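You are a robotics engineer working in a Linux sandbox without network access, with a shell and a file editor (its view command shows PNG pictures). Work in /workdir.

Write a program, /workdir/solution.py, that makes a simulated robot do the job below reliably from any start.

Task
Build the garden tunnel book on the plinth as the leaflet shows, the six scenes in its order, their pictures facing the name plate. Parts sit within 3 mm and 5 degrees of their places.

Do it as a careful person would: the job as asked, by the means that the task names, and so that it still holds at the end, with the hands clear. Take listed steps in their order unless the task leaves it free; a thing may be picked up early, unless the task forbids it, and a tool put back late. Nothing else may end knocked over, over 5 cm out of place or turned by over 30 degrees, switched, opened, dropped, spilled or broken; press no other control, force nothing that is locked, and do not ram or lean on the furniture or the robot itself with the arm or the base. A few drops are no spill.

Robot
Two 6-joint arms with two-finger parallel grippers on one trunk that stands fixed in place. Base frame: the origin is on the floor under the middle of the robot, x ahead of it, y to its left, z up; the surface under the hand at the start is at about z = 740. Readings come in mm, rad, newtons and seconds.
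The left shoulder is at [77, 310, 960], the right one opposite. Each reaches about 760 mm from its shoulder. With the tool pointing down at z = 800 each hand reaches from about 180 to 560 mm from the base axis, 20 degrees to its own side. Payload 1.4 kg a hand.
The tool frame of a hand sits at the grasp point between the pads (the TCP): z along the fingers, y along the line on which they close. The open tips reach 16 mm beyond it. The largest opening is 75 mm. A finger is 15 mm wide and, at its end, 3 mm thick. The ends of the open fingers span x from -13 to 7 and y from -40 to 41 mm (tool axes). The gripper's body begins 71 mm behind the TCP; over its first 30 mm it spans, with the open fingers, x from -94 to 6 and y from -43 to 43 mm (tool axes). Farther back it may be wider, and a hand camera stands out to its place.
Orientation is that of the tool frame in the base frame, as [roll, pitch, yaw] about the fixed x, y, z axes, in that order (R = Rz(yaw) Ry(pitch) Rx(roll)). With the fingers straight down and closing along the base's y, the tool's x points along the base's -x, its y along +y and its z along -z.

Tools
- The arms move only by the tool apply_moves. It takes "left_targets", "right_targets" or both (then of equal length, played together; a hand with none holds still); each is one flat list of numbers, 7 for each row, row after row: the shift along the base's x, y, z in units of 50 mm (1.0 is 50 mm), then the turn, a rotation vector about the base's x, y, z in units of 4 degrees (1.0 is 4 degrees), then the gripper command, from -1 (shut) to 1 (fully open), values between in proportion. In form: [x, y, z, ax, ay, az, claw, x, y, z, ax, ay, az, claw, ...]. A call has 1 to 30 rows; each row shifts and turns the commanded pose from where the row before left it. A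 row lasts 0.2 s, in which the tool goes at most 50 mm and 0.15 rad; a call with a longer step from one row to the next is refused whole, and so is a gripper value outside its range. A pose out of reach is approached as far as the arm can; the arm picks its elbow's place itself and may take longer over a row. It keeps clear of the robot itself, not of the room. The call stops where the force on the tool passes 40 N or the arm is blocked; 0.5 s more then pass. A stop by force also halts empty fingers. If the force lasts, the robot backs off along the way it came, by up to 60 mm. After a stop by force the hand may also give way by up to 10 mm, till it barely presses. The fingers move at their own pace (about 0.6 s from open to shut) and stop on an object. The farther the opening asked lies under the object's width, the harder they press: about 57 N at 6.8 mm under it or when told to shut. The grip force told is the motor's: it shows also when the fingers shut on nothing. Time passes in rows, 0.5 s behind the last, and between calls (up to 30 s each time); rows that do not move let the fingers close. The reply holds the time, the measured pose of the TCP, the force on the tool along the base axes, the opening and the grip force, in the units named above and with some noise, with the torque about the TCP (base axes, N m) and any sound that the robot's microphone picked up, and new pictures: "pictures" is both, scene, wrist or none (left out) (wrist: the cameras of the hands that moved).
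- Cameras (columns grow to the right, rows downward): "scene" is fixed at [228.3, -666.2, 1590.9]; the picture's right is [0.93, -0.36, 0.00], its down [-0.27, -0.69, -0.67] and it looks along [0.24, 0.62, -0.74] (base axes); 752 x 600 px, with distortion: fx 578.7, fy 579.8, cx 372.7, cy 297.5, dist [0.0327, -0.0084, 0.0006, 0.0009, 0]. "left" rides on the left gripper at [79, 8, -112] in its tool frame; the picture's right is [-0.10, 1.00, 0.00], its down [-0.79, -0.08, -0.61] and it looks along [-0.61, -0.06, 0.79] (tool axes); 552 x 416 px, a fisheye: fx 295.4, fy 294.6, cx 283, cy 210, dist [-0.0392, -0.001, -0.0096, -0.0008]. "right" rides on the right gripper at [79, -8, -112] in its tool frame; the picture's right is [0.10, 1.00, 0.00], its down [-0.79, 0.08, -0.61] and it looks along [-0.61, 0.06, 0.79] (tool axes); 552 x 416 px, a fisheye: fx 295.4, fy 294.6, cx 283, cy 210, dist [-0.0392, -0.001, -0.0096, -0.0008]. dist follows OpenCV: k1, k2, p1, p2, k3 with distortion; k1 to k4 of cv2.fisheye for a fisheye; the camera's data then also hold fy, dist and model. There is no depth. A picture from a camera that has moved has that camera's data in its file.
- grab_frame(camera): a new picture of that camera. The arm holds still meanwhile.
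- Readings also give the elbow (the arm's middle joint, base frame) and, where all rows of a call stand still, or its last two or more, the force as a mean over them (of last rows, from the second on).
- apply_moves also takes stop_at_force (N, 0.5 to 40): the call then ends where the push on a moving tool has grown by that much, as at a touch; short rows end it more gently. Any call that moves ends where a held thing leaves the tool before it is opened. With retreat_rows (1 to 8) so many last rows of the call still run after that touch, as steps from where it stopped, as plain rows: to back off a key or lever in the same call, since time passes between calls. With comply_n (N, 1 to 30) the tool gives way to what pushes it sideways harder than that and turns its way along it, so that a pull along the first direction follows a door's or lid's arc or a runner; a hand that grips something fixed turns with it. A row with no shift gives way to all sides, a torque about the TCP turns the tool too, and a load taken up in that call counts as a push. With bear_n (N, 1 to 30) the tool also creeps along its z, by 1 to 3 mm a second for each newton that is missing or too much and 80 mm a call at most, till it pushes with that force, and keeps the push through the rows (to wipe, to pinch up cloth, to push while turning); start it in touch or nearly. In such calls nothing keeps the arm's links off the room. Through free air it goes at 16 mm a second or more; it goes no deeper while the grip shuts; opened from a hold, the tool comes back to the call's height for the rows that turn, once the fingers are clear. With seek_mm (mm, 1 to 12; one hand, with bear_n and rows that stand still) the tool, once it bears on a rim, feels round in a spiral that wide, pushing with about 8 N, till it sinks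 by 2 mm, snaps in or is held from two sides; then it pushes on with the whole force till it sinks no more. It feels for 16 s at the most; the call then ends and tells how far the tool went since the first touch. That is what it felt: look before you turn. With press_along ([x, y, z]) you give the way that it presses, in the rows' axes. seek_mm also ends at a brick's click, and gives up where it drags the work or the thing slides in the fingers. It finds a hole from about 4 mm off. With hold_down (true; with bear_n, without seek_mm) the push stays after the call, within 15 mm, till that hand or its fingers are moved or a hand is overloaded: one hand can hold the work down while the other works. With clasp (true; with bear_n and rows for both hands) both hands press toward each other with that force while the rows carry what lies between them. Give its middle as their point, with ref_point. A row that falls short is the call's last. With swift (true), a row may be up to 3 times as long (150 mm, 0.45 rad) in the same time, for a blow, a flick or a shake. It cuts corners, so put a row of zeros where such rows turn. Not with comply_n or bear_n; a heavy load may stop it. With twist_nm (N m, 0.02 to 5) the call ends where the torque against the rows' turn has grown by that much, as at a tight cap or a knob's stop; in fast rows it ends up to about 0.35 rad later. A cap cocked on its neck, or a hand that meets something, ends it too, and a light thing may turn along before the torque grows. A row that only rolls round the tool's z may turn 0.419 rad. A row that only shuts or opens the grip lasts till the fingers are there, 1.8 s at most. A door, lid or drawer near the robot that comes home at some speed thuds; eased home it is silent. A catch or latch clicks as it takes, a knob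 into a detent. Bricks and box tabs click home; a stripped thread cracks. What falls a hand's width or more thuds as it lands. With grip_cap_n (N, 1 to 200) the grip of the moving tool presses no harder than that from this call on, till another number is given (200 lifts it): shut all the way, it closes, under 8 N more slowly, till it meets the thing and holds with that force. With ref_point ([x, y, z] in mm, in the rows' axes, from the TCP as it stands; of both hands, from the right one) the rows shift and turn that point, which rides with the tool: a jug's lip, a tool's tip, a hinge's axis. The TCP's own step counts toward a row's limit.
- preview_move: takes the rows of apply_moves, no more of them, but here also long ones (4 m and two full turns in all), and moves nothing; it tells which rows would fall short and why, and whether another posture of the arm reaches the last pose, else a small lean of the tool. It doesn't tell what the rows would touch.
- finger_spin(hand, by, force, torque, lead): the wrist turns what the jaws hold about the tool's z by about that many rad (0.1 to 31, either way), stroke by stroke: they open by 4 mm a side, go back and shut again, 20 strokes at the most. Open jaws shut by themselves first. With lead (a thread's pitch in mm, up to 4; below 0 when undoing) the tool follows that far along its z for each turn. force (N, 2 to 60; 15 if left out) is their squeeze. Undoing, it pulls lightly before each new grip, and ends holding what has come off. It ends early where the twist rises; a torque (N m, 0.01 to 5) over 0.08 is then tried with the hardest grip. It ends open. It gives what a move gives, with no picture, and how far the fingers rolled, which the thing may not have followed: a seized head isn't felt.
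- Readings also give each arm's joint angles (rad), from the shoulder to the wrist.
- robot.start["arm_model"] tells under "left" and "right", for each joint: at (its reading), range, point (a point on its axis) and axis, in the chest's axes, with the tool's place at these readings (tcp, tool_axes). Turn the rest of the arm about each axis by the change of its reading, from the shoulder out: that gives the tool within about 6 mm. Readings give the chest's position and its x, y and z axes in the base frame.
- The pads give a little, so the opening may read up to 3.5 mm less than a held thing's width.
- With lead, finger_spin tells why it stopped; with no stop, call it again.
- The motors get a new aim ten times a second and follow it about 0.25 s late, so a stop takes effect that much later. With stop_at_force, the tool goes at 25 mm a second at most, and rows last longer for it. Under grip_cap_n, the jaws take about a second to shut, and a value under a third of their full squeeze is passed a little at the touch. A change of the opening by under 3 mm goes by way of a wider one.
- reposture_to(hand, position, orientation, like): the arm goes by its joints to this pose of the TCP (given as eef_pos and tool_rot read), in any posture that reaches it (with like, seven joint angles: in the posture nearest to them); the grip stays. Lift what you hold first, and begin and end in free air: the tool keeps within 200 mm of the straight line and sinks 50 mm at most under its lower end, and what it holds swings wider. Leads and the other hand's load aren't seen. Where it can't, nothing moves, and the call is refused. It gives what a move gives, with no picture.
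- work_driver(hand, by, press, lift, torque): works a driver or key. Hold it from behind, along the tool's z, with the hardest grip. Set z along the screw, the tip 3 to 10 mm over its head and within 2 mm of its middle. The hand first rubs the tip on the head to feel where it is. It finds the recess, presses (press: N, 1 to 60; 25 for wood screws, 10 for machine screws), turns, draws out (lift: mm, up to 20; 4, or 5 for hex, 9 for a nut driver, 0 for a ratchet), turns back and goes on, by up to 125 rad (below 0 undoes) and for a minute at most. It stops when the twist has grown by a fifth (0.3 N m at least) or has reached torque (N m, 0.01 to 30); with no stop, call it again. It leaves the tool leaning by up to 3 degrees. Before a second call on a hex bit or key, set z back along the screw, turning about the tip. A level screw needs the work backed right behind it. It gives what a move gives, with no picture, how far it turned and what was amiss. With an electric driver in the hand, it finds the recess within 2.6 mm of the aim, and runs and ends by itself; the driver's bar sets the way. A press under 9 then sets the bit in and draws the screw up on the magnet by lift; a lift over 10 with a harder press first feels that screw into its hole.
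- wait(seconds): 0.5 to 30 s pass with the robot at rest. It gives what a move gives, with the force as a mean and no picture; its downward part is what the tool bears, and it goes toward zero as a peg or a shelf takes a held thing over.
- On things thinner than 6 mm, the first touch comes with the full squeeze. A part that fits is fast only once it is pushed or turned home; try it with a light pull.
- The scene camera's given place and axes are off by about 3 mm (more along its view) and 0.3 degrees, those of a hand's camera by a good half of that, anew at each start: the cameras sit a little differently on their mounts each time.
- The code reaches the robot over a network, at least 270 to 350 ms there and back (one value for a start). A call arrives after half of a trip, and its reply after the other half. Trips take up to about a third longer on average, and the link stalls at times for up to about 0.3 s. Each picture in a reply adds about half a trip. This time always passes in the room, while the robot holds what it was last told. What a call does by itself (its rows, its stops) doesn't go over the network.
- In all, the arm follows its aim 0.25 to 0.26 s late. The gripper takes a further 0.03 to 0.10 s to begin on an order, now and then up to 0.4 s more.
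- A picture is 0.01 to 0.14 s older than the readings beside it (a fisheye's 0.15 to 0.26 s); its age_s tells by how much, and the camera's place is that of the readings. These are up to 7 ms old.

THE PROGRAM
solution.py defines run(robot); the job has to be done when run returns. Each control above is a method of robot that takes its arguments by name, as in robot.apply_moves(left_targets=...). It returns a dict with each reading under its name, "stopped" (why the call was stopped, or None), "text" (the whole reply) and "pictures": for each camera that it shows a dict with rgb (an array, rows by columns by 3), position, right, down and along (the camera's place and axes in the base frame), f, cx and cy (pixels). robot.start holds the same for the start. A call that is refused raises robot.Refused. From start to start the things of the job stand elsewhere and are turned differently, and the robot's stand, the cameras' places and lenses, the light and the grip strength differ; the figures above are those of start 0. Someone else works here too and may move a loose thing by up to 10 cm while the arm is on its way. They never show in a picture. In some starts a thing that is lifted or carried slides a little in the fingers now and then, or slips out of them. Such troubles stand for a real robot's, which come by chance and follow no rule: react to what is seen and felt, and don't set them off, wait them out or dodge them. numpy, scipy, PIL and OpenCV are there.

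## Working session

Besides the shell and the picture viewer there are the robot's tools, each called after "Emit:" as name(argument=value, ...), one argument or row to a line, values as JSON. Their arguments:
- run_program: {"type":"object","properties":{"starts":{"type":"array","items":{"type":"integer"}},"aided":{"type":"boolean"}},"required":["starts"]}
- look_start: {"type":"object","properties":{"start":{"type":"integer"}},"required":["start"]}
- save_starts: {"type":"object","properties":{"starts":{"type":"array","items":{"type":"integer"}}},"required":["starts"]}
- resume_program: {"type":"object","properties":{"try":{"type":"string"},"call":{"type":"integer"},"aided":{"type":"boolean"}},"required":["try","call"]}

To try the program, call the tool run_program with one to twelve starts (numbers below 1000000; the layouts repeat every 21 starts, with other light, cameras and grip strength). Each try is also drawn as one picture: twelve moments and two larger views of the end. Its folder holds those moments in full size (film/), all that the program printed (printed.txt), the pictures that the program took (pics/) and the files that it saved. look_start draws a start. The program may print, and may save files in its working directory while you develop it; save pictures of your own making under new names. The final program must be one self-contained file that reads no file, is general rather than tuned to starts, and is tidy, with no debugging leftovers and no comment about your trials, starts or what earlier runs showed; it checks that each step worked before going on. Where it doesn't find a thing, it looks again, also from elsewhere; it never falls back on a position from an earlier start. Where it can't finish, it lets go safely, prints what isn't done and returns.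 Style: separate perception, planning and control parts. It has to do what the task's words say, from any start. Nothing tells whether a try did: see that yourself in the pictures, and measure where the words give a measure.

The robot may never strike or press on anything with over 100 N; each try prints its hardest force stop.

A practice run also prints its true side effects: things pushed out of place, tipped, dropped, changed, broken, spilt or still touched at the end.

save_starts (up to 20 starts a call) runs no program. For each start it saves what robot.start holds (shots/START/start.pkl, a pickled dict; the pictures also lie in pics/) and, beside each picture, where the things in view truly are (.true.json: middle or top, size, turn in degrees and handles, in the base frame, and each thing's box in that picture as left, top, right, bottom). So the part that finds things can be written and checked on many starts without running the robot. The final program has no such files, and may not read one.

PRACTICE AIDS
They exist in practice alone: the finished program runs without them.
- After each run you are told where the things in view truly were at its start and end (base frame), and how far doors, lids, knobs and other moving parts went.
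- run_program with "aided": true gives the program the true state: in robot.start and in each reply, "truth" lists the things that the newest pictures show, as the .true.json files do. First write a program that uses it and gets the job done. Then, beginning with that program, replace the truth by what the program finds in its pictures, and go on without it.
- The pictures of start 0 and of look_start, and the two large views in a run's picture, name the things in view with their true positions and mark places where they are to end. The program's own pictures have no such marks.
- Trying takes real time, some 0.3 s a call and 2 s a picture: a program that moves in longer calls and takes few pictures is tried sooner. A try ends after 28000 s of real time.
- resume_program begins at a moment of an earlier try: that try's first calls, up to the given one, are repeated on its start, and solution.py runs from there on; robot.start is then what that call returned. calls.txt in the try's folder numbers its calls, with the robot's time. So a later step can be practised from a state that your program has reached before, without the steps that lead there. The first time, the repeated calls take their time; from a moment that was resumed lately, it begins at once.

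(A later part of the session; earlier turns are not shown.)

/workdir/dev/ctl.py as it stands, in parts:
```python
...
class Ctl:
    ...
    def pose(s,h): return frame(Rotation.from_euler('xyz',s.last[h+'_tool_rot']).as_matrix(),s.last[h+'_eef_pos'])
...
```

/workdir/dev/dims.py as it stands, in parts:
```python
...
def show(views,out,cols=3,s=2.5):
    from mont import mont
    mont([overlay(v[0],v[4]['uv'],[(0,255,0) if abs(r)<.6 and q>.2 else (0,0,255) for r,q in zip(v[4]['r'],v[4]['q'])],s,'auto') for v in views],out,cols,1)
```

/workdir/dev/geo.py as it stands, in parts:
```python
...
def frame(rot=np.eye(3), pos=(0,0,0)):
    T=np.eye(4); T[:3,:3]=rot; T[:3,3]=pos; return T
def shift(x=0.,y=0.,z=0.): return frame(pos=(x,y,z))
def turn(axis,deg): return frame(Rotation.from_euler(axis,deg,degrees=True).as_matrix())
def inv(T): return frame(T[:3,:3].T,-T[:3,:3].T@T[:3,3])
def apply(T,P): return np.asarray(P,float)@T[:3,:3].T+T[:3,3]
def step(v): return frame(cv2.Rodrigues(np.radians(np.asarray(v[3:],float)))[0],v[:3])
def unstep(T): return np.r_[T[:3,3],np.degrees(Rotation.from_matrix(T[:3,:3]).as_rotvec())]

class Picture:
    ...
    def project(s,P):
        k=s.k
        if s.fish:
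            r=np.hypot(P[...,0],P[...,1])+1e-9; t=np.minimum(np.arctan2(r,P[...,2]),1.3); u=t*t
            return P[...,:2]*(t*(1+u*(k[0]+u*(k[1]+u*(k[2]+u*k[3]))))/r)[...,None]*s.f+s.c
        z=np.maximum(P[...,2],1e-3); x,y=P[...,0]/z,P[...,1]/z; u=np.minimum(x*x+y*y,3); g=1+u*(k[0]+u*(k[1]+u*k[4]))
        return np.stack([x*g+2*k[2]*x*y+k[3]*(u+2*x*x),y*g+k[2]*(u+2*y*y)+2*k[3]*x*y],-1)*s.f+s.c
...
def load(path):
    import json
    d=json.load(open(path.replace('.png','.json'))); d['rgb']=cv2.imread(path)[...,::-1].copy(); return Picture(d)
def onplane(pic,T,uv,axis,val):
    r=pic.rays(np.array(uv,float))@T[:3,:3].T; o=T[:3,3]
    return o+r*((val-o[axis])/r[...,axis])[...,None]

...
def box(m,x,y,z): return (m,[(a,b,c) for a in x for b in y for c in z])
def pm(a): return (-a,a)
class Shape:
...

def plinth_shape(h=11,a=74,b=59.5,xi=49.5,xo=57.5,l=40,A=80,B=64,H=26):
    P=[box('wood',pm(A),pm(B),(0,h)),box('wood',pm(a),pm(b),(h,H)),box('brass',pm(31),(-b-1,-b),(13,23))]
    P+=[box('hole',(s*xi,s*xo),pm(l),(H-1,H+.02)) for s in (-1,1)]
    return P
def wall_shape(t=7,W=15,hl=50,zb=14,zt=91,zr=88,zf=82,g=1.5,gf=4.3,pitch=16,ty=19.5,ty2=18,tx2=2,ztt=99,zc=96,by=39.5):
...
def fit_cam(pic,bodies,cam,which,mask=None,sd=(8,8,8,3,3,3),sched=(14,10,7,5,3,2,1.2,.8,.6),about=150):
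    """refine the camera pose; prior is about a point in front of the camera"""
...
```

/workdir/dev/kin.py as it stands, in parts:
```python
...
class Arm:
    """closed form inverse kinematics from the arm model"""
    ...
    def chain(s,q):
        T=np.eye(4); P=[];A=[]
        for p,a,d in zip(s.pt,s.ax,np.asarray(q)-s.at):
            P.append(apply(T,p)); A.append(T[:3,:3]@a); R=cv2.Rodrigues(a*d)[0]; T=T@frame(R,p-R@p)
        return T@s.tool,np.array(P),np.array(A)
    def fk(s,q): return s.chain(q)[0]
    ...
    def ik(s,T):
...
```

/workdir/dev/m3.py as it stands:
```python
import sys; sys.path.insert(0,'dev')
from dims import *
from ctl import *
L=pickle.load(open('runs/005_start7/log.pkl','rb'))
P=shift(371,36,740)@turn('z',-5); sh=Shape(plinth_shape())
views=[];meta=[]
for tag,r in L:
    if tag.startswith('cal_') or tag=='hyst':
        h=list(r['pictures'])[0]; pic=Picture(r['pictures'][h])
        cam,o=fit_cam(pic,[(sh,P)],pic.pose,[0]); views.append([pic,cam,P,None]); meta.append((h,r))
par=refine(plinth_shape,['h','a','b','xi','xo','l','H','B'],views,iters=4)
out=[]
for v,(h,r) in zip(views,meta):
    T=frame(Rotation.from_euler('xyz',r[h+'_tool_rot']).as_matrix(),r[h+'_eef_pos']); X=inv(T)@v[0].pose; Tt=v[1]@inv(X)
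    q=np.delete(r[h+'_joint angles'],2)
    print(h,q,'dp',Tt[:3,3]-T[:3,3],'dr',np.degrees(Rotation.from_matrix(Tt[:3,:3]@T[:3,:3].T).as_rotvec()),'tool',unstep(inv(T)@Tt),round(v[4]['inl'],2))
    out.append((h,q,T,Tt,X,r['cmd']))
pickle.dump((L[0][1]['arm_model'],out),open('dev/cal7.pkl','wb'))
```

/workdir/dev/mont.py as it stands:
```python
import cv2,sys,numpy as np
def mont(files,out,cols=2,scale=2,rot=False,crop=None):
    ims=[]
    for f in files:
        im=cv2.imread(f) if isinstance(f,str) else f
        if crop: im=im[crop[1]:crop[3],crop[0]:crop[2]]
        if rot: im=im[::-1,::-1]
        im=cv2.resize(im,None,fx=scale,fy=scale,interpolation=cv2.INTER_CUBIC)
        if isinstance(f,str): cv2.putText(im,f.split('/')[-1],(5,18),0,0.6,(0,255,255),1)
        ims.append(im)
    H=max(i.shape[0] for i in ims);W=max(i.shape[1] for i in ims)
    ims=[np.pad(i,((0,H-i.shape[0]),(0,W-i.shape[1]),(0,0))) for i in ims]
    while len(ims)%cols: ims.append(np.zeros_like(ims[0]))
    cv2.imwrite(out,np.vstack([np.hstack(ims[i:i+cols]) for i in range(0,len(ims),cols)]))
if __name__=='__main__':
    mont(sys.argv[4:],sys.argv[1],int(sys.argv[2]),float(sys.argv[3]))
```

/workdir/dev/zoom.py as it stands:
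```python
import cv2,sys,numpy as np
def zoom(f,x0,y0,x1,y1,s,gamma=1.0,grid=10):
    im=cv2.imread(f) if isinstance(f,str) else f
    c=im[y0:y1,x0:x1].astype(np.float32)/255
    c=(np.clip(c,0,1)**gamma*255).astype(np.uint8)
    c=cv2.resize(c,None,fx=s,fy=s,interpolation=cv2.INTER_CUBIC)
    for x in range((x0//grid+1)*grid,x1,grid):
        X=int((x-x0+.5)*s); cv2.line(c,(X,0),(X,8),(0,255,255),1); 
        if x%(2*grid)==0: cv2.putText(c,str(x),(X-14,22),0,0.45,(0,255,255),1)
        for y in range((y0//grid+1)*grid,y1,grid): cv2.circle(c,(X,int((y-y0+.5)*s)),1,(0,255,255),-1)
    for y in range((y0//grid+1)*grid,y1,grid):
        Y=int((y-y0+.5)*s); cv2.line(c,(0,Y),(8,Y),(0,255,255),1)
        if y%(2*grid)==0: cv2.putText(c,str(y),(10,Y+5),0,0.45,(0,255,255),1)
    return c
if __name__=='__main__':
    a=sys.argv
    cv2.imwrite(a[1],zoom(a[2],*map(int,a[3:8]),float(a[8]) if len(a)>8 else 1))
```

```bash
cd /workdir; python3 - <<'E'
s=open('dev/geo.py').read()
s=s.replace("def plinth_shape(h=11,a=74,b=59.5,xi=49.5,xo=57.5,l=40,A=80,B=64,H=26):\n    P=[box('wood',pm(A),pm(B),(0,h)),box('wood',pm(a),pm(b),(h,H)),box('brass',pm(31),(-b-1,-b),(13,23))]",
"def plinth_shape(h=11.5,a=74,b=60,xi=49.2,xo=57,l=40,A=80,B=64,H=26,z0=1.2,h2=12,nx=31,n0=14,n1=24,nt=1):\n    P=[box('wood',pm(A),pm(B),(z0,h)),box('wood',pm(a),pm(b),(h,H)),box('brass',pm(nx),(-b-nt,-b),(n0,n1))]")
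open('dev/geo.py','w').write(s)
s=open('dev/m3.py').read()
s=s.replace("['h','a','b','xi','xo','l','H','B']","['h','A','b','xi','xo','l','z0','B','nx','n0','n1','nt']").replace("    if tag.startswith","    if 'cmd' in r: cmd=r['cmd']\n    r['cmd']=cmd if tag!='start' else None\n    if tag.startswith")
open('dev/m3.py','w').write(s)
E
python3 dev/m3.py
```

```text
0 med 0.168 {'h': 11.76, 'A': 79.85, 'b': 59.95, 'xi': 49.13, 'xo': 56.99, 'l': 40.03, 'z0': 1.62, 'B': 63.76, 'nx': 30.29, 'n0': 14.63, 'n1': 24.24, 'nt': 0.83}
1 med 0.15 {'h': 11.88, 'A': 79.78, 'b': 59.96, 'xi': 49.1, 'xo': 56.98, 'l': 40.04, 'z0': 1.68, 'B': 63.66, 'nx': 30.16, 'n0': 14.6, 'n1': 24.66, 'nt': 0.63}
2 med 0.147 {'h': 11.94, 'A': 79.75, 'b': 59.97, 'xi': 49.09, 'xo': 56.98, 'l': 40.04, 'z0': 1.67, 'B': 63.62, 'nx': 30.19, 'n0': 14.26, 'n1': 25.19, 'nt': 0.37}
3 med 0.149 {'h': 11.97, 'A': 79.74, 'b': 59.99, 'xi': 49.08, 'xo': 56.98, 'l': 40.05, 'z0': 1.67, 'B': 63.59, 'nx': 30.18, 'n0': 14.35, 'n1': 24.95, 'nt': 0.37}
left [0.86 0.6  1.3  1.29 1.78 1.66] dp [-0.14  3.69 -0.22] dr [ 2.91  0.75 -1.82] tool [-2.41  2.68  0.83 -2.15 -1.61  2.26] 0.89
left [0.5  0.52 1.4  1.23 1.34 1.31] dp [-0.85  3.22  0.33] dr [ 2.    0.86 -1.78] tool [-1.59  2.82 -0.86 -2.36 -0.75  1.33] 0.99
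left [0.55 0.2  1.95 0.74 1.4  1.3 ] dp [-1.1   4.29 -1.45] dr [ 2.58  0.94 -1.41] tool [-2.11  4.15  0.08 -2.68 -0.61  1.4 ] 0.98
left [0.35 0.38 1.66 1.03 1.16 0.84] dp [-2.36  2.55  0.65] dr [ 1.75  0.51 -1.38] tool [ 1.19  3.02 -1.4  -2.09  0.02  0.93] 0.96
left [0.42 0.3  1.69 0.99 1.29 0.78] dp [-2.84  3.65 -0.19] dr [ 2.15  0.79 -1.34] tool [ 1.5   4.26 -1.02 -2.39  0.41  1.07] 0.98
left [ 0.72 -0.05  2.14  0.66  1.6   0.79] dp [-1.49  6.95 -2.62] dr [ 3.09  0.64 -1.48] tool [ 1.42  7.43  0.36 -2.59  0.89  2.16] 0.99
left [0.74 0.81 1.12 1.27 1.72 0.69] dp [0.34 6.06 1.93] dr [ 2.45  0.55 -1.59] tool [-0.08  6.29 -0.99 -2.34  0.42  1.78] 0.95
left [1.04 0.44 1.73 0.87 2.11 0.8 ] dp [ 0.87  8.51 -1.05] dr [ 3.85  0.31 -1.56] tool [ 1.91  7.9   2.85 -2.55  0.41  3.27] 0.98
left [0.76 0.39 1.52 1.07 1.67 0.31] dp [-1.01  7.62  0.27] dr [ 3.05  0.58 -1.48] tool [ 4.09  6.46 -0.74 -2.19  1.76  1.99] 0.99
left [0.61 0.67 1.17 1.29 1.46 0.1 ] dp [-0.56  5.63  2.33] dr [ 2.59  0.32 -1.51] tool [ 3.21  4.39 -2.81 -2.12  1.68  1.33] 0.96
left [ 0.48  0.31  1.68  0.98  1.31 -0.09] dp [-1.6   7.33  0.06] dr [ 2.18  0.67 -1.34] tool [ 5.22  4.85 -2.37 -1.17  2.09  1.14] 0.83
left [ 0.43  0.46  1.47  1.19  1.24 -0.21] dp [-0.73  5.73  1.76] dr [ 1.76  0.62 -1.72] tool [ 3.78  3.34 -3.32 -0.89  2.01  1.24] 0.87
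left [ 0.96  0.14  1.87  0.87  1.85 -0.12] dp [1.21 9.47 0.78] dr [ 3.61  0.27 -1.6 ] tool [ 7.42  6.03 -0.63 -1.1   2.58  2.78] 0.9
left [ 0.91  0.04  2.15  0.52  1.81 -0.2 ] dp [ 0.41 10.14 -1.9 ] dr [ 3.5  0.2 -1.5] tool [ 8.99  5.08  0.15 -0.73  2.45  2.82] 0.82
left [ 0.81  0.92  0.95  1.34  1.67 -0.34] dp [2.8  6.22 2.96] dr [ 2.7   0.68 -1.9 ] tool [ 4.8   5.25 -2.16 -0.67  2.62  2.01] 0.97
left [ 0.52 -0.18  2.33  0.51  1.35 -0.61] dp [-0.14  8.78 -3.11] dr [ 2.45  0.69 -1.17] tool [ 8.76  2.99 -1.05  0.42  2.38  1.41] 0.95
left [ 0.73  0.47  1.34  1.24  1.56 -0.64] dp [2.1  7.96 2.06] dr [ 2.7   0.56 -1.6 ] tool [ 7.23  3.68 -2.51  0.18  2.68  1.71] 0.92
left [ 0.89  0.16  1.86  0.85  1.74 -0.63] dp [ 1.72 10.88 -1.22] dr [ 3.   -0.09 -1.38] tool [10.83  2.24  0.63 -0.1   2.45  2.21] 0.84
left [ 0.48  0.79  1.15  1.33  1.09 -1.38] dp [5.03 7.26 0.63] dr [ 1.48  0.59 -1.61] tool [ 7.1   2.36 -4.73  1.47  1.56  0.72] 0.95
left [ 0.47  0.75  1.13  1.41  1.15 -1.62] dp [4.58 5.23 0.65] dr [ 1.48  0.69 -1.82] tool [ 5.86  1.31 -3.57  1.9   1.18  0.98] 0.91
left [ 0.87  0.33  1.72  0.98  1.71 -1.74] dp [5.   5.99 0.52] dr [ 3.07  0.63 -1.67] tool [ 7.38 -2.56  0.42  2.64  0.86  2.21] 1.0
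left [ 0.79  0.39  1.79  0.86  1.52 -1.86] dp [6.41 6.46 0.2 ] dr [ 2.7   1.04 -1.86] tool [ 8.66 -2.71 -0.68  2.91  0.12  1.82] 1.0
left [ 0.72  0.59  1.39  1.17  1.57 -0.34] dp [2.54 8.1  2.5 ] dr [ 2.66  0.69 -1.6 ] tool [ 5.8   6.2  -2.47 -0.73  2.66  1.59] 0.85
left [ 0.72  0.59  1.38  1.17  1.57 -0.33] dp [2.75 8.27 2.56] dr [ 2.48  0.58 -1.59] tool [ 5.83  6.47 -2.58 -0.71  2.44  1.6 ] 0.87
left [ 0.72  0.59  1.39  1.16  1.57 -0.33] dp [2.23 8.18 2.86] dr [ 2.56  0.67 -1.65] tool [ 6.01  5.99 -2.84 -0.69  2.56  1.65] 0.85
right [0.62 0.54 1.42 1.06 1.42 1.47] dp [-2.84  1.72 -0.59] dr [ 1.96 -1.37 -2.01] tool [ 3.06 -1.09  0.89 -2.59  0.32  1.73] 0.93
right [0.69 0.67 1.38 1.   1.47 1.31] dp [-1.6   2.15 -1.31] dr [ 1.9  -1.22 -2.04] tool [ 2.44  0.69  1.58 -2.4  -0.14  1.86] 0.96
right [1.03 0.53 1.35 1.15 1.91 1.5 ] dp [-3.14  5.1  -3.33] dr [ 2.01 -0.08 -1.91] tool [ 6.03  2.79  1.68 -1.06  0.67  2.48] 0.99
right [1.02 0.28 1.87 0.67 1.88 1.43] dp [-3.32  4.84 -0.2 ] dr [ 2.07  0.18 -1.56] tool [ 5.04  2.93 -0.75 -1.1   0.55  2.29] 0.99
right [0.8  0.19 1.88 0.69 1.61 1.23] dp [-2.39  3.89  1.05] dr [ 1.92 -0.3  -1.71] tool [ 3.68  2.81 -0.74 -1.55 -0.11  2.07] 0.95
right [0.75 0.45 1.61 0.84 1.53 1.2 ] dp [-2.13  4.07  0.54] dr [ 1.82 -0.38 -1.78] tool [ 3.68  2.8  -0.1  -1.71  0.04  1.93] 0.97
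right [0.96 0.19 1.88 0.73 1.75 1.3 ] dp [-3.47  5.24  0.54] dr [ 2.03  0.19 -1.59] tool [ 4.95  3.82 -0.79 -1.33  0.36  2.19] 0.97
right [0.69 0.56 1.39 0.99 1.49 0.72] dp [-2.75  3.53 -0.76] dr [ 1.81 -0.96 -2.14] tool [ 2.91  3.29  1.13 -1.6  -1.35  2.1 ] 0.95
right [0.74 0.7  1.27 0.99 1.52 0.48] dp [-2.22  3.45 -1.25] dr [ 1.79 -0.66 -2.24] tool [ 1.39  3.75  1.56 -1.25 -1.41  2.27] 0.98
right [1.11 0.72 1.11 1.33 1.96 0.76] dp [-4.63  5.85 -5.18] dr [ 2.19  0.15 -2.09] tool [ 3.27  8.18  2.23 -1.49  0.07  2.64] 0.98
right [1.06 0.55 1.4  1.06 1.93 0.43] dp [-5.2   5.31 -5.37] dr [ 2.02  0.14 -2.07] tool [ 2.34  8.43  2.74 -1.09 -0.4   2.65] 0.98
right [0.86 0.22 1.83 0.76 1.62 0.09] dp [-5.43  5.33 -0.19] dr [ 1.82  0.1  -1.7 ] tool [ 0.26  7.61 -0.04 -0.76 -1.15  2.09] 0.91
right [ 0.73  0.95  0.84  1.35  1.4  -0.24] dp [-3.14  2.53 -2.37] dr [ 1.51 -0.47 -2.38] tool [-0.18  3.55  3.03 -0.35 -1.89  2.12] 0.87
right [ 0.87  0.78  1.13  1.06  1.59 -0.23] dp [-4.07  3.02 -3.81] dr [ 2.02  0.21 -1.88] tool [-0.23  5.2   3.61 -0.79 -1.59  2.13] 0.83
right [ 0.54  0.55  1.57  0.86  1.09 -0.67] dp [-4.76  2.55  1.31] dr [ 1.31 -0.34 -1.96] tool [-1.06  5.42  0.6   0.64 -1.81  1.41] 0.94
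right [ 1.01  0.85  0.89  1.4   1.8  -0.48] dp [-7.47  6.07 -7.01] dr [ 1.41 -0.48 -2.37] tool [-6.14  9.1   4.62  0.11 -0.92  2.65] 0.95
right [ 0.78  0.33  1.61  0.91  1.46 -0.69] dp [-4.78  3.31 -0.89] dr [ 1.65  0.19 -1.85] tool [-2.58  5.15  1.18  0.26 -1.43  2.02] 0.89
right [ 0.83  0.33  1.83  0.67  1.55 -1.1 ] dp [-5.83  2.12 -0.63] dr [ 1.62  0.12 -1.81] tool [-4.01  4.77 -0.03  0.77 -1.02  2.07] 0.95
right [ 0.48  0.59  1.4   1.1   1.08 -1.5 ] dp [-4.54  1.21  2.03] dr [ 1.14 -0.44 -2.  ] tool [-3.6   3.61 -0.42  1.72 -0.83  1.36] 0.88
right [ 0.84  0.69  1.09  1.3   1.53 -1.21] dp [-4.71  1.25 -2.91] dr [ 2.14  0.08 -2.22] tool [-3.13  3.72  2.92  1.05 -1.84  2.25] 0.81
right [ 0.89  0.65  1.27  1.16  1.64 -1.54] dp [-3.12  1.84 -4.56] dr [ 1.21  0.69 -2.22] tool [-3.85  0.95  4.27  0.3  -1.17  2.33] 0.97
right [ 0.88  0.34  1.62  0.93  1.65 -1.69] dp [-5.85  0.09 -2.77] dr [ 2.21  0.21 -1.87] tool [-5.15  3.63  1.48  1.52 -0.91  2.3 ] 0.86
```

```bash
cd /workdir; sed -i 's/def plinth_shape(.*/def plinth_shape(h=12,a=74,b=60,xi=49.08,xo=57,l=40,A=79.75,B=63.65,H=26,z0=1.65,nx=30,n0=14.5,n1=24.5,nt=.5):/' dev/geo.py
cat > dev/m4.py <<'E'
import sys; sys.path.insert(0,'dev')
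from ctl import *
from scipy.optimize import least_squares
model,out=pickle.load(open('dev/cal7.pkl','rb'))
for h in ('left','right'):
    a=Arm(model[h],np.array([0,0,960.])); D=[o for o in out if o[0]==h]
    def grav(q):
        T,P,A=a.chain(q); pts=[(P[1]+P[2])/2,(P[2]+P[3])/2,P[4],apply(T,(-45,0,-90))]; m=[1,.9,.6,.8]; first=[1,2,4,5]
        return np.array([sum(mm*np.cross(p-P[j],[0,0,-9.8])@A[j]/1000 for p,mm,f in zip(pts,m,first) if j<=f) for j in range(6)])
    G=[grav(o[1]) for o in D]
    for name,use in (('off',(1,0,0,0,0,0)),('off+eye',(1,1,0,0,0,0)),('+base',(1,1,1,0,0,0)),('+grav',(1,1,1,1,0,0)),('+scale',(1,1,1,0,1,0)),('+hyst',(1,1,1,0,0,1)),('grav+hyst',(1,1,1,1,0,1)),('all',(1,1,1,1,1,1))):
        def res(x,prior=True):
            x=x.reshape(6,6)*np.array(use)[:,None]; r=[]
            for (h_,q,T,Tt,X,cmd),g in zip(D,G):
                hy=np.clip((a.ik(cmd)-a.ik(T))/.002,-1,1)
                dq=np.radians(x[0]+x[3]*g+x[4]*(q-[.7,.5,1.5,1,1.57,0])+x[5]*hy)
                Tp=shift(60,0,900)@step(x[2])@shift(-60,0,-900)@a.fk(q+dq)@inv(a.fk(q))@T@X@step(x[1])@inv(X)
                e=unstep(inv(Tp@shift(0,0,100))@Tt@shift(0,0,100)); r.append(e*[1/.3,1/.3,1/.4,1/.15,1/.15,1/.1] if prior else e)
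            return np.r_[np.ravel(r),(x/np.array([[3]*6,[1.5,1.5,1.5,.2,.2,.2],[1,1,.5,.03,.03,.3],[.5]*6,[1]*6,[.3]*6])).ravel()] if prior else np.array(r)
        s=least_squares(res,np.zeros(36),loss='soft_l1',max_nfev=12); e=res(s.x,False)
        print(h,name,'rms',e.std(0)); 
        if name in('+grav','all','+base'): print((s.x.reshape(6,6))[np.array(use)>0])
E
python3 dev/m4.py
```

```text
left off rms [2.06 2.45 1.45 0.25 0.21 0.21]
left off+eye rms [1.82 1.78 1.51 0.29 0.23 0.22]
left +base rms [0.64 0.65 0.42 0.2  0.18 0.15]
[[-1.42  0.27  1.09  1.03  0.77 -1.6 ]
 [-0.94  0.68 -5.31 -0.06  0.07  0.11]
 [ 0.85 -2.28 -0.46  0.32 -0.47 -1.51]]
left +grav rms [0.64 0.68 0.46 0.61 0.43 0.29]
[[-0.67 -0.02 -0.    0.62  0.75 -1.06]
 [ 0.11 -0.06 -0.24  0.6  -0.3   0.75]
 [ 0.22  0.14  0.14  0.79 -0.12 -0.49]
 [-0.   -0.05  0.12  0.48 -0.04  0.  ]]
left +scale rms [0.66 0.63 0.44 0.19 0.16 0.14]
left +hyst rms [0.66 0.64 0.4  0.19 0.17 0.15]
left grav+hyst rms [0.83 1.02 0.62 0.83 0.53 0.51]
left all rms [0.8  0.96 0.6  0.79 0.52 0.52]
[[-0.48 -0.03  0.03  0.41  0.74 -0.78]
 [ 0.1  -0.02 -0.14  0.48 -0.1   0.63]
 [ 0.13  0.12  0.08  0.55 -0.16 -0.19]
 [ 0.   -0.05  0.16  0.26  0.01  0.  ]
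 [-0.02  0.03  0.03 -0.05 -0.02  0.12]
 [ 0.08 -0.02  0.01 -0.02  0.06  0.24]]
right off rms [1.31 1.48 1.58 0.49 0.4  0.15]
right off+eye rms [1.26 1.34 1.28 0.51 0.4  0.15]
right +base rms [0.72 0.53 0.61 0.34 0.25 0.11]
[[ 0.87 -0.04  0.53 -2.28 -1.37  1.21]
 [ 0.57 -0.3   0.59 -0.12  0.06  0.02]
 [-0.81 -0.05 -0.15 -0.59 -0.03 -1.96]]
right +grav rms [0.66 0.51 0.62 0.34 0.26 0.11]
[[ 0.78 -0.13 -0.37 -2.01 -1.39  1.22]
 [ 0.62 -0.6   0.92 -0.13  0.02  0.06]
 [-0.58  0.27 -0.07 -0.36 -0.27 -1.81]
 [ 0.    0.03  0.16  0.03  0.45 -0.02]]
right +scale rms [0.74 0.51 0.66 0.34 0.28 0.09]
right +hyst rms [0.67 0.55 0.59 0.35 0.32 0.11]
right grav+hyst rms [0.62 0.57 0.62 0.35 0.28 0.1 ]
right all rms [0.74 0.68 0.7  0.42 0.26 0.12]
[[ 0.65 -0.08 -0.08 -1.54 -1.19  1.34]
 [ 0.45 -0.25  0.03 -0.21  0.01  0.33]
 [-0.39  0.08 -0.28 -0.19 -0.35 -1.36]
 [-0.    0.05  0.09 -0.32  0.23 -0.  ]
 [ 0.07  0.07  0.08 -0.24 -0.41 -0.05]
 [ 0.08 -0.05 -0.02 -0.03  0.03  0.05]]
```

```bash
cd /workdir; cat > dev/m4.py <<'E'
import sys; sys.path.insert(0,'dev')
from ctl import *
model,out=pickle.load(open('dev/cal7.pkl','rb'))
def twist(p,a,c): return np.r_[np.cross(a,c-p)*np.pi/180,a]
for h in ('left','right'):
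    a=Arm(model[h],np.array([0,0,960.])); D=[o for o in out if o[0]==h]
    def grav(q):
        T,P,A=a.chain(q); pts=[(P[1]+P[2])/2,(P[2]+P[3])/2,P[4],apply(T,(-45,0,-90))]; m=[1,.9,.6,.8]; first=[1,2,4,5]
        return np.array([sum(mm*np.cross(p-P[j],[0,0,-9.8])@A[j]/1000 for p,mm,f in zip(pts,m,first) if j<=f) for j in range(6)])
    Y=[];F={}
    for (h_,q,T,Tt,X,cmd) in D:
        c=apply(T,(0,0,120)); E=Tt@inv(T); Y.append(np.r_[apply(E,c)-c,unstep(E)[3:]])
        _,P,A=a.chain(q); J=np.array([twist(p,x,c) for p,x in zip(P,A)]).T; C=T@X; g=grav(q); hy=np.clip((a.ik(cmd)-a.ik(T))/.002,-1,1)
        fr=lambda T:np.c_[np.r_[T[:3,:3],np.zeros((3,3))],np.array([twist(T[:3,3],x,c) for x in T[:3,:3].T]).T]
        f=dict(off=J*2,eye=fr(C)*[1.5,1.5,1.5,.2,.2,.2],base=fr(shift(*P[0]))*[3,3,3,1,1,1],grav=J*g*.5,scale=J*(q-[.7,.5,1.5,1,1.57,0])*1,hyst=J*hy*.3,
          tool=fr(T)*[3,3,3,1,1,1],sin=np.c_[J*np.sin(q),J*np.cos(q)]*1,sin2=np.c_[J*np.sin(2*q),J*np.cos(2*q)]*.5,
          axes=np.array([twist(p,u,c) for p,x,x2 in zip(P[:5],A[:5],A[1:]) for u in [np.cross(x,x2) if abs(x@x2)<.9 else np.cross(x,A[0])]]).T*.5,
          gsign=J*np.tanh(g*5)*.5,
          lens=np.array([np.r_[(P[i+1]-P[i])/np.linalg.norm(P[i+1]-P[i]),0,0,0] for i in (1,2,3)]).T*2)
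        for k in f: F.setdefault(k,[]).append(f[k])
    Y=np.array(Y); w=np.array([1/.4,1/.4,1/.4,1/.15,1/.15,1/.1])
    for use in ['off','off eye','off eye base','off eye base grav','off eye base scale','off eye base hyst','off eye base tool','off eye base sin','off eye base axes','off eye base lens','off eye base gsign','off eye base grav hyst axes lens tool sin']:
        M=np.concatenate([np.array(F[k]) for k in use.split()],2); A_=(M*w[:,None]).reshape(-1,M.shape[2]); y=(Y*w).ravel()
        H=A_.T@A_+np.eye(M.shape[2]); x=np.linalg.solve(H,A_.T@y); e=Y-M@x
        ev=-.5*(((y-A_@x)**2).sum()+x@x+np.linalg.slogdet(H)[1])
        print(h,use.ljust(30),'rms',np.sqrt((e**2).mean(0)),'evid',round(ev,1), x if use=='off eye base' else '')
E
python3 dev/m4.py
```

```text
left off                            rms [2.18 2.29 1.47 0.44 0.26 0.17] evid -1161.9 
left off eye                        rms [1.45 1.74 1.48 0.41 0.33 0.2 ] evid -818.1 
left off eye base                   rms [0.52 0.65 0.43 0.13 0.21 0.13] evid -185.5 [ 0.06  0.19  0.44  0.66  0.28 -0.77 -0.29  0.72 -4.06 -0.53  0.11  0.23  3.16 -0.75 -0.16  0.46 -0.78 -0.03]
left off eye base grav              rms [0.43 0.56 0.4  0.14 0.18 0.12] evid -166.9 
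left off eye base scale             rms [0.46 0.57 0.45 0.14 0.17 0.12] evid -178.1 
left off eye base hyst              rms [0.52 0.62 0.42 0.13 0.2  0.13] evid -196.8 
left off eye base tool              rms [0.5  0.65 0.43 0.13 0.21 0.13] evid -184.0 
left off eye base sin               rms [0.45 0.46 0.41 0.14 0.17 0.11] evid -169.8 
left off eye base axes              rms [0.54 0.6  0.42 0.13 0.2  0.13] evid -187.3 
left off eye base lens              rms [0.45 0.54 0.42 0.14 0.2  0.13] evid -168.8 
left off eye base gsign             rms [0.51 0.57 0.39 0.13 0.19 0.13] evid -172.8 
left off eye base grav hyst axes lens tool sin rms [0.39 0.42 0.34 0.13 0.18 0.1 ] evid -187.1 
right off                            rms [1.46 1.12 1.78 0.33 0.58 0.13] evid -718.2 
right off eye                        rms [1.04 1.1  1.53 0.35 0.56 0.15] evid -602.5 
right off eye base                   rms [0.46 0.56 0.58 0.25 0.29 0.11] evid -202.3 [-0.44 -0.08  0.41 -1.26 -0.85  0.62  0.11 -0.3   0.72 -0.64  0.74  0.57 -3.54  0.01  1.44 -0.95 -0.34 -0.22]
right off eye base grav              rms [0.5  0.49 0.56 0.25 0.29 0.11] evid -204.9 
right off eye base scale             rms [0.48 0.52 0.59 0.25 0.28 0.11] evid -210.9 
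right off eye base hyst              rms [0.4  0.57 0.56 0.25 0.29 0.09] evid -210.6 
right off eye base tool              rms [0.46 0.56 0.58 0.25 0.29 0.11] evid -207.2 
right off eye base sin               rms [0.43 0.49 0.55 0.26 0.28 0.09] evid -207.2 
right off eye base axes              rms [0.48 0.53 0.58 0.25 0.29 0.11] evid -205.1 
right off eye base lens              rms [0.48 0.5  0.58 0.25 0.29 0.11] evid -200.5 
right off eye base gsign             rms [0.44 0.53 0.59 0.26 0.29 0.11] evid -202.7 
right off eye base grav hyst axes lens tool sin rms [0.37 0.45 0.51 0.27 0.27 0.08] evid -225.0 
```

```bash
cd /workdir; cat >> dev/geo.py <<'E'
def holder(x,y,a,b,z0,z1): return box('holder',(x-a,x+a),(y-b,y+b),(z0,z1))
def lboard_shape(A=130,B=95,t=6,hx=70,y0=-66,dy=44,a=54,b=7,H=21,wx0=-105,wx1=-50,wa=9,wb=45,WH=23):
    return [box('board',pm(A),pm(B),(t-.3,t)),box('edge',pm(A),pm(B),(0,t-.3))]+[holder(hx,y0+dy*i,a,b,t,H) for i in range(4)]+[holder(x,0,wa,wb,t,WH) for x in (wx0,wx1)]
def rboard_shape(A=130,B=95,t=6,hx=-72,y0=-43,y1=23,a=54,b=7,H=21,cx=58,cy=66,ca=21,cb=8,CH=21):
    return [box('board',pm(A),pm(B),(t-.3,t)),box('edge',pm(A),pm(B),(0,t-.3))]+[holder(hx,y,a,b,t,H) for y in (y0,y1)]+[holder(cx,cy,ca,cb,t,CH)]
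def card_shape(m='blue',A=48,H=74,t=1.2,s=9,top=9):
    if m=='blue': return [box(m,pm(A),pm(t),(0,H))]
    return [box(m,(-A,-A+s),pm(t),(0,H)),box(m,(A-s,A),pm(t),(0,H)),box(m,(-A+s,A-s),pm(t),(H-top,H)),box(m,(-A+s,A-s),pm(t),(0,9))]
def rectify(pic,cam,T,xs,zs,res=8,plane='xz',off=0):
    u,v=np.meshgrid(np.arange(xs[0],xs[1],1/res),np.arange(zs[1],zs[0],-1/res)); o=0*u+off
    P=np.stack({'xz':[u,o,v],'xy':[u,v,o],'yz':[o,u,v]}[plane],-1); uv=pic.project(apply(inv(cam)@T,P)).astype(np.float32)
    im=cv2.remap(np.clip(pic.rgb[...,::-1],0,255).astype(np.uint8),uv[...,0],uv[...,1],cv2.INTER_CUBIC)
    for x in range(int(np.ceil(xs[0]/10))*10,int(xs[1])+1,10):
        X=int((x-xs[0])*res); cv2.putText(im,str(x),(X-10,12),0,.4,(0,255,255),1)
        for z in range(int(np.ceil(zs[0]/10))*10,int(zs[1])+1,10):
            Z=int((zs[1]-z)*res); cv2.circle(im,(X,Z),1,(0,255,255),-1); cv2.putText(im,str(z),(0,Z+4),0,.4,(0,255,255),1)
    return im
E
cat > dev/m5.py <<'E'
import sys; sys.path.insert(0,'dev')
from dims import *
from mont import mont
np.set_printoptions(precision=1,suppress=True,linewidth=150)
p='runs/004_start10/pics/'
LB=shift(537,279,740)@turn('z',-89); RB=shift(530,-270,740)@turn('z',-90); PL=shift(428,11,740)@turn('z',-93)
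W=Shape(wall_shape())
L=[(Shape(lboard_shape()),LB)]+[(W,LB@shift(x,0,9)) for x in (-105,-50)]+[(Shape(card_shape(m)),LB@shift(70,-66+44*i,9)@turn('x',-3.7)) for i,m in enumerate(['green','yellow','pink','blue'])]+[(Shape(plinth_shape()),PL)]
views=[]
for f in ['002_left','005_left','008_left','010_left','013_left','015_left']:
    pic=load(p+f+'.png'); cam0=pic.pose@shift(0,0,150)@step([3,-3,3,1.7,-3,3.7])@shift(0,0,-150)
    cam,o=fit_cam(pic,L,cam0,range(8),sched=(8,6,4,3,2,1.2,.8)); print(f,o['x'],o['inl']); views.append([pic,cam,LB,None,o])
show(views,'dev/v/a.png',3,1.6)
pickle=__import__('pickle'); pickle.dump(views,open('dev/lv.pkl','wb'))
E
python3 dev/m5.py
```

```text
002_left [-5.2  4.8 -0.4  0.3  0.6  0.1] 0.6256983240223464
005_left [-1.7 -0.4 -1.7 -0.4  1.5  1. ] 0.678006062647356
008_left [-1.   5.1  4.6 -0.9 -1.1 -1.3] 0.4157303370786517
010_left [-2.1  0.3  1.1  0.2  0.3  0.4] 0.6357430964939498
013_left [ 1.3  3.4  1.8 -0.2 -0.8 -1. ] 0.6137026239067055
015_left [ 1.   0.4  1.4 -0.   0.2  0.4] 0.6095751854349292
```

View /workdir/dev/v/a.png

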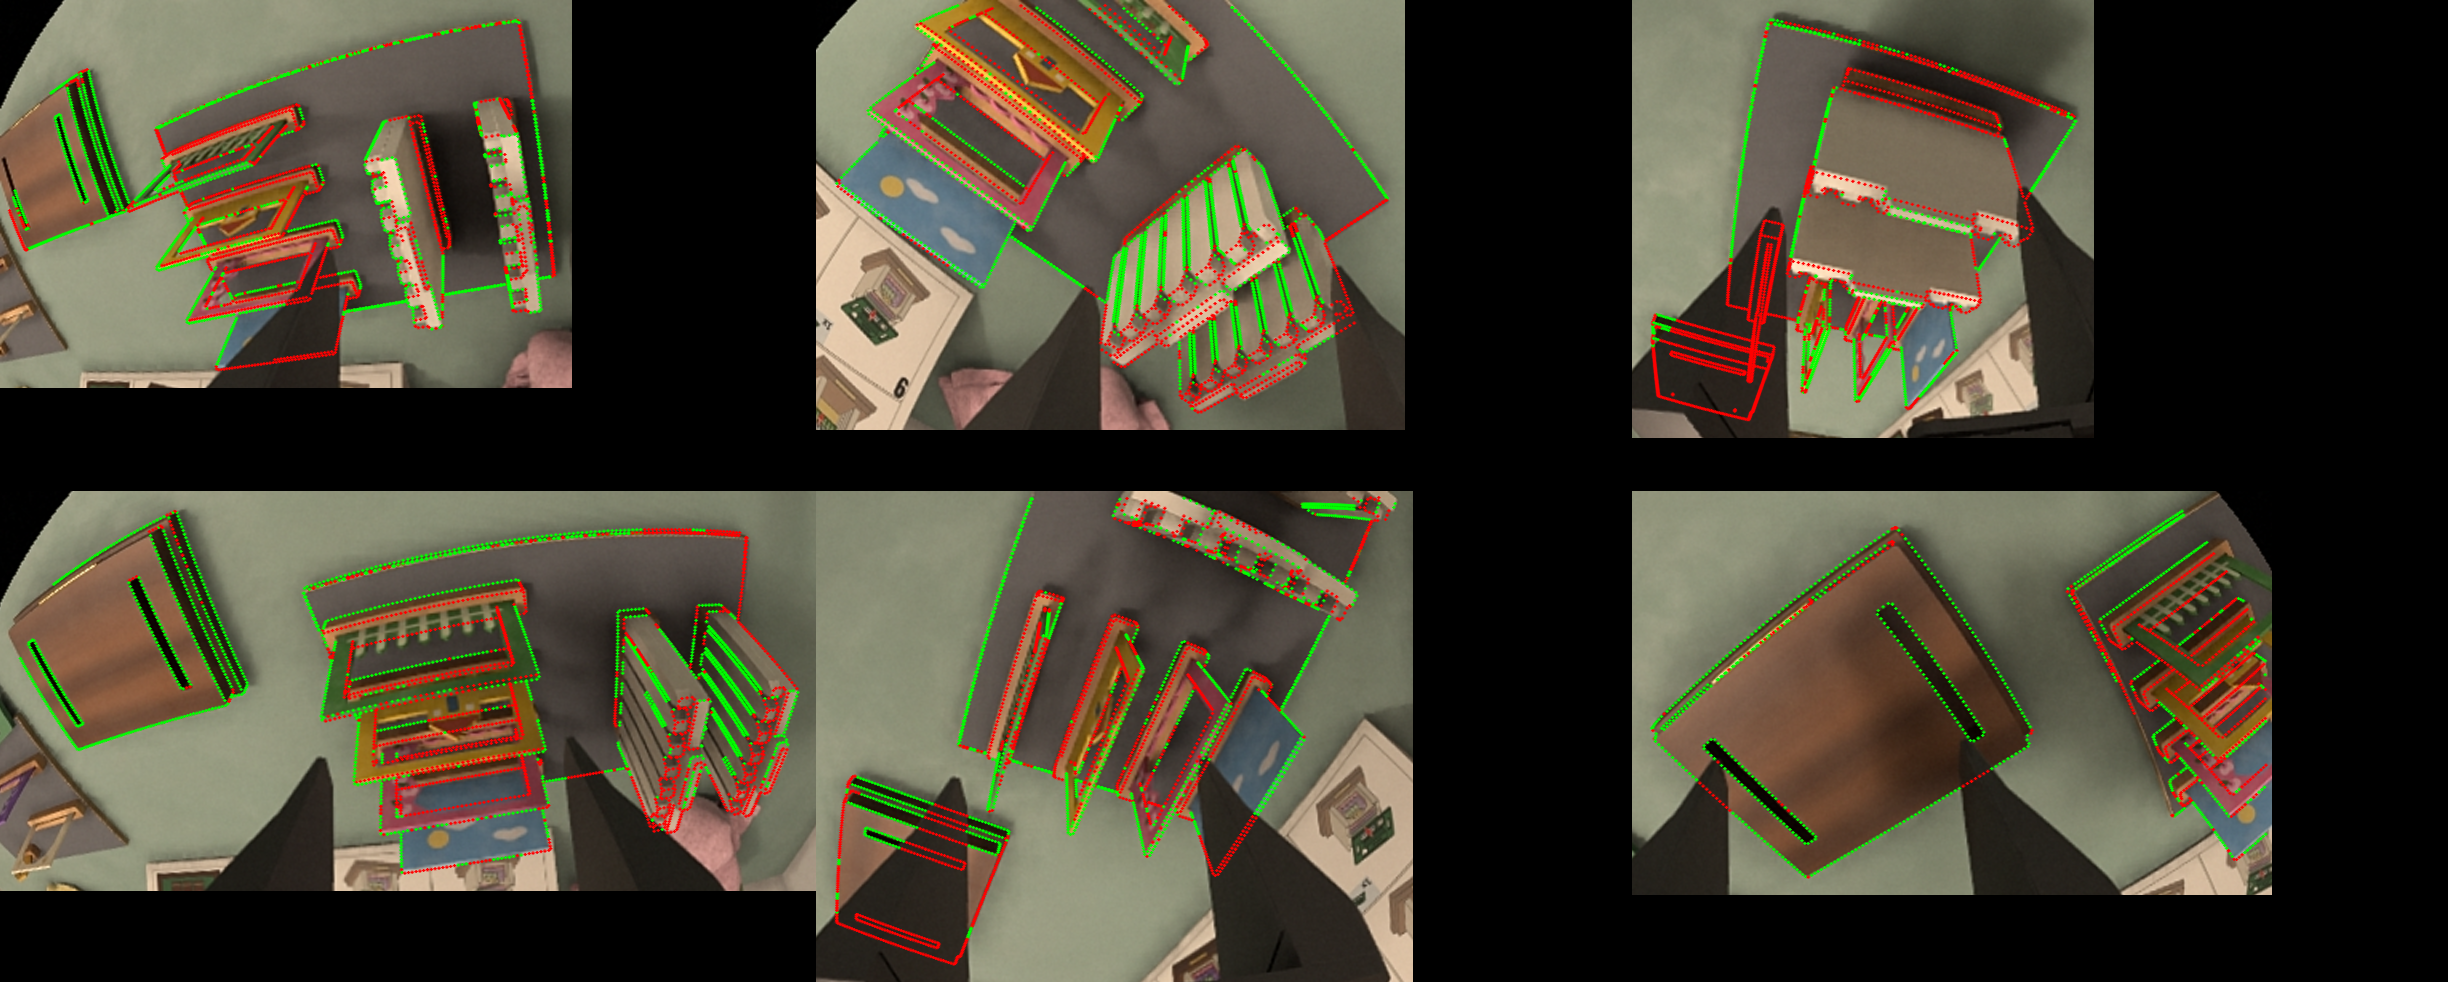

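```bash
cd /workdir; cat > dev/m6.py <<'E'
import sys; sys.path.insert(0,'dev')
from ctl import *
from mont import mont
from zoom import zoom
from scipy.optimize import least_squares
L=pickle.load(open('runs/004_start10/log.pkl','rb'))
st=L[0][1]
for h in ('left','right'):
    pic=Picture(st['pictures'][h]); T=frame(Rotation.from_euler('xyz',st[h+'_tool_rot']).as_matrix(),st[h+'_eef_pos']); X=inv(T)@pic.pose
    print(X)
    if h=='left':
        print('inner face -y',onplane(pic,X,[(207.5,179),(211,191),(211.5,240),(214,343),(150,290)],1,-37.5))
        print('inner face +y',onplane(pic,X,[(358,167),(356.5,182),(363,240),(369.5,305)],1,37.5))
        print('x=6',onplane(pic,X,[(105,302),(112,283),(160,235),(202,180),(207.5,179),(150,303),(475,303),(455,262),(397,215),(363,166),(358,167),(424,298),(288,316),(288,345),(165,343),(160,365),(422,365)],0,6))
im=cv2.imread('runs/004_start10/pics/002_left.png')
cv2.imwrite('dev/v/a.png',zoom(im,90,150,490,416,4,.55,10))
E
python3 dev/m6.py
```

```text
[[  -0.1    -0.79   -0.61   78.84]
 [   1.     -0.08   -0.06    8.74]
 [   0.     -0.61    0.79 -112.42]
 [   0.      0.      0.      1.  ]]
inner face -y [[  5.33 -37.5   13.78]
 [ -2.38 -37.5   14.05]
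 [-18.99 -37.5   -6.04]
 [-47.96 -37.5  -49.84]
 [ 15.65 -37.5  -64.7 ]]
inner face +y [[  8.88  37.5    7.1 ]
 [ -0.74  37.5    8.85]
 [-19.77  37.5  -12.96]
 [-36.9   37.5  -39.3 ]]
x=6 [[  6.   -62.77 -64.1 ]
 [  6.   -63.28 -54.96]
 [  6.   -49.76 -28.56]
 [  6.   -40.    12.24]
 [  6.   -37.08  12.64]
 [  6.   -42.8  -62.97]
 [  6.    61.45 -72.77]
 [  6.    60.96 -54.72]
 [  6.    46.64 -26.9 ]
 [  6.    41.42  12.71]
 [  6.    38.68  12.01]
 [  6.    44.35 -66.88]
 [  6.     3.   -67.68]
 [  6.     2.91 -77.21]
 [  6.   -33.26 -77.58]
 [  6.   -33.27 -85.16]
 [  6.    37.88 -88.5 ]]
[[   0.1    -0.79   -0.61   78.39]
 [   1.      0.08    0.06   -7.83]
 [   0.     -0.61    0.79 -112.17]
 [   0.      0.      0.      1.  ]]
```

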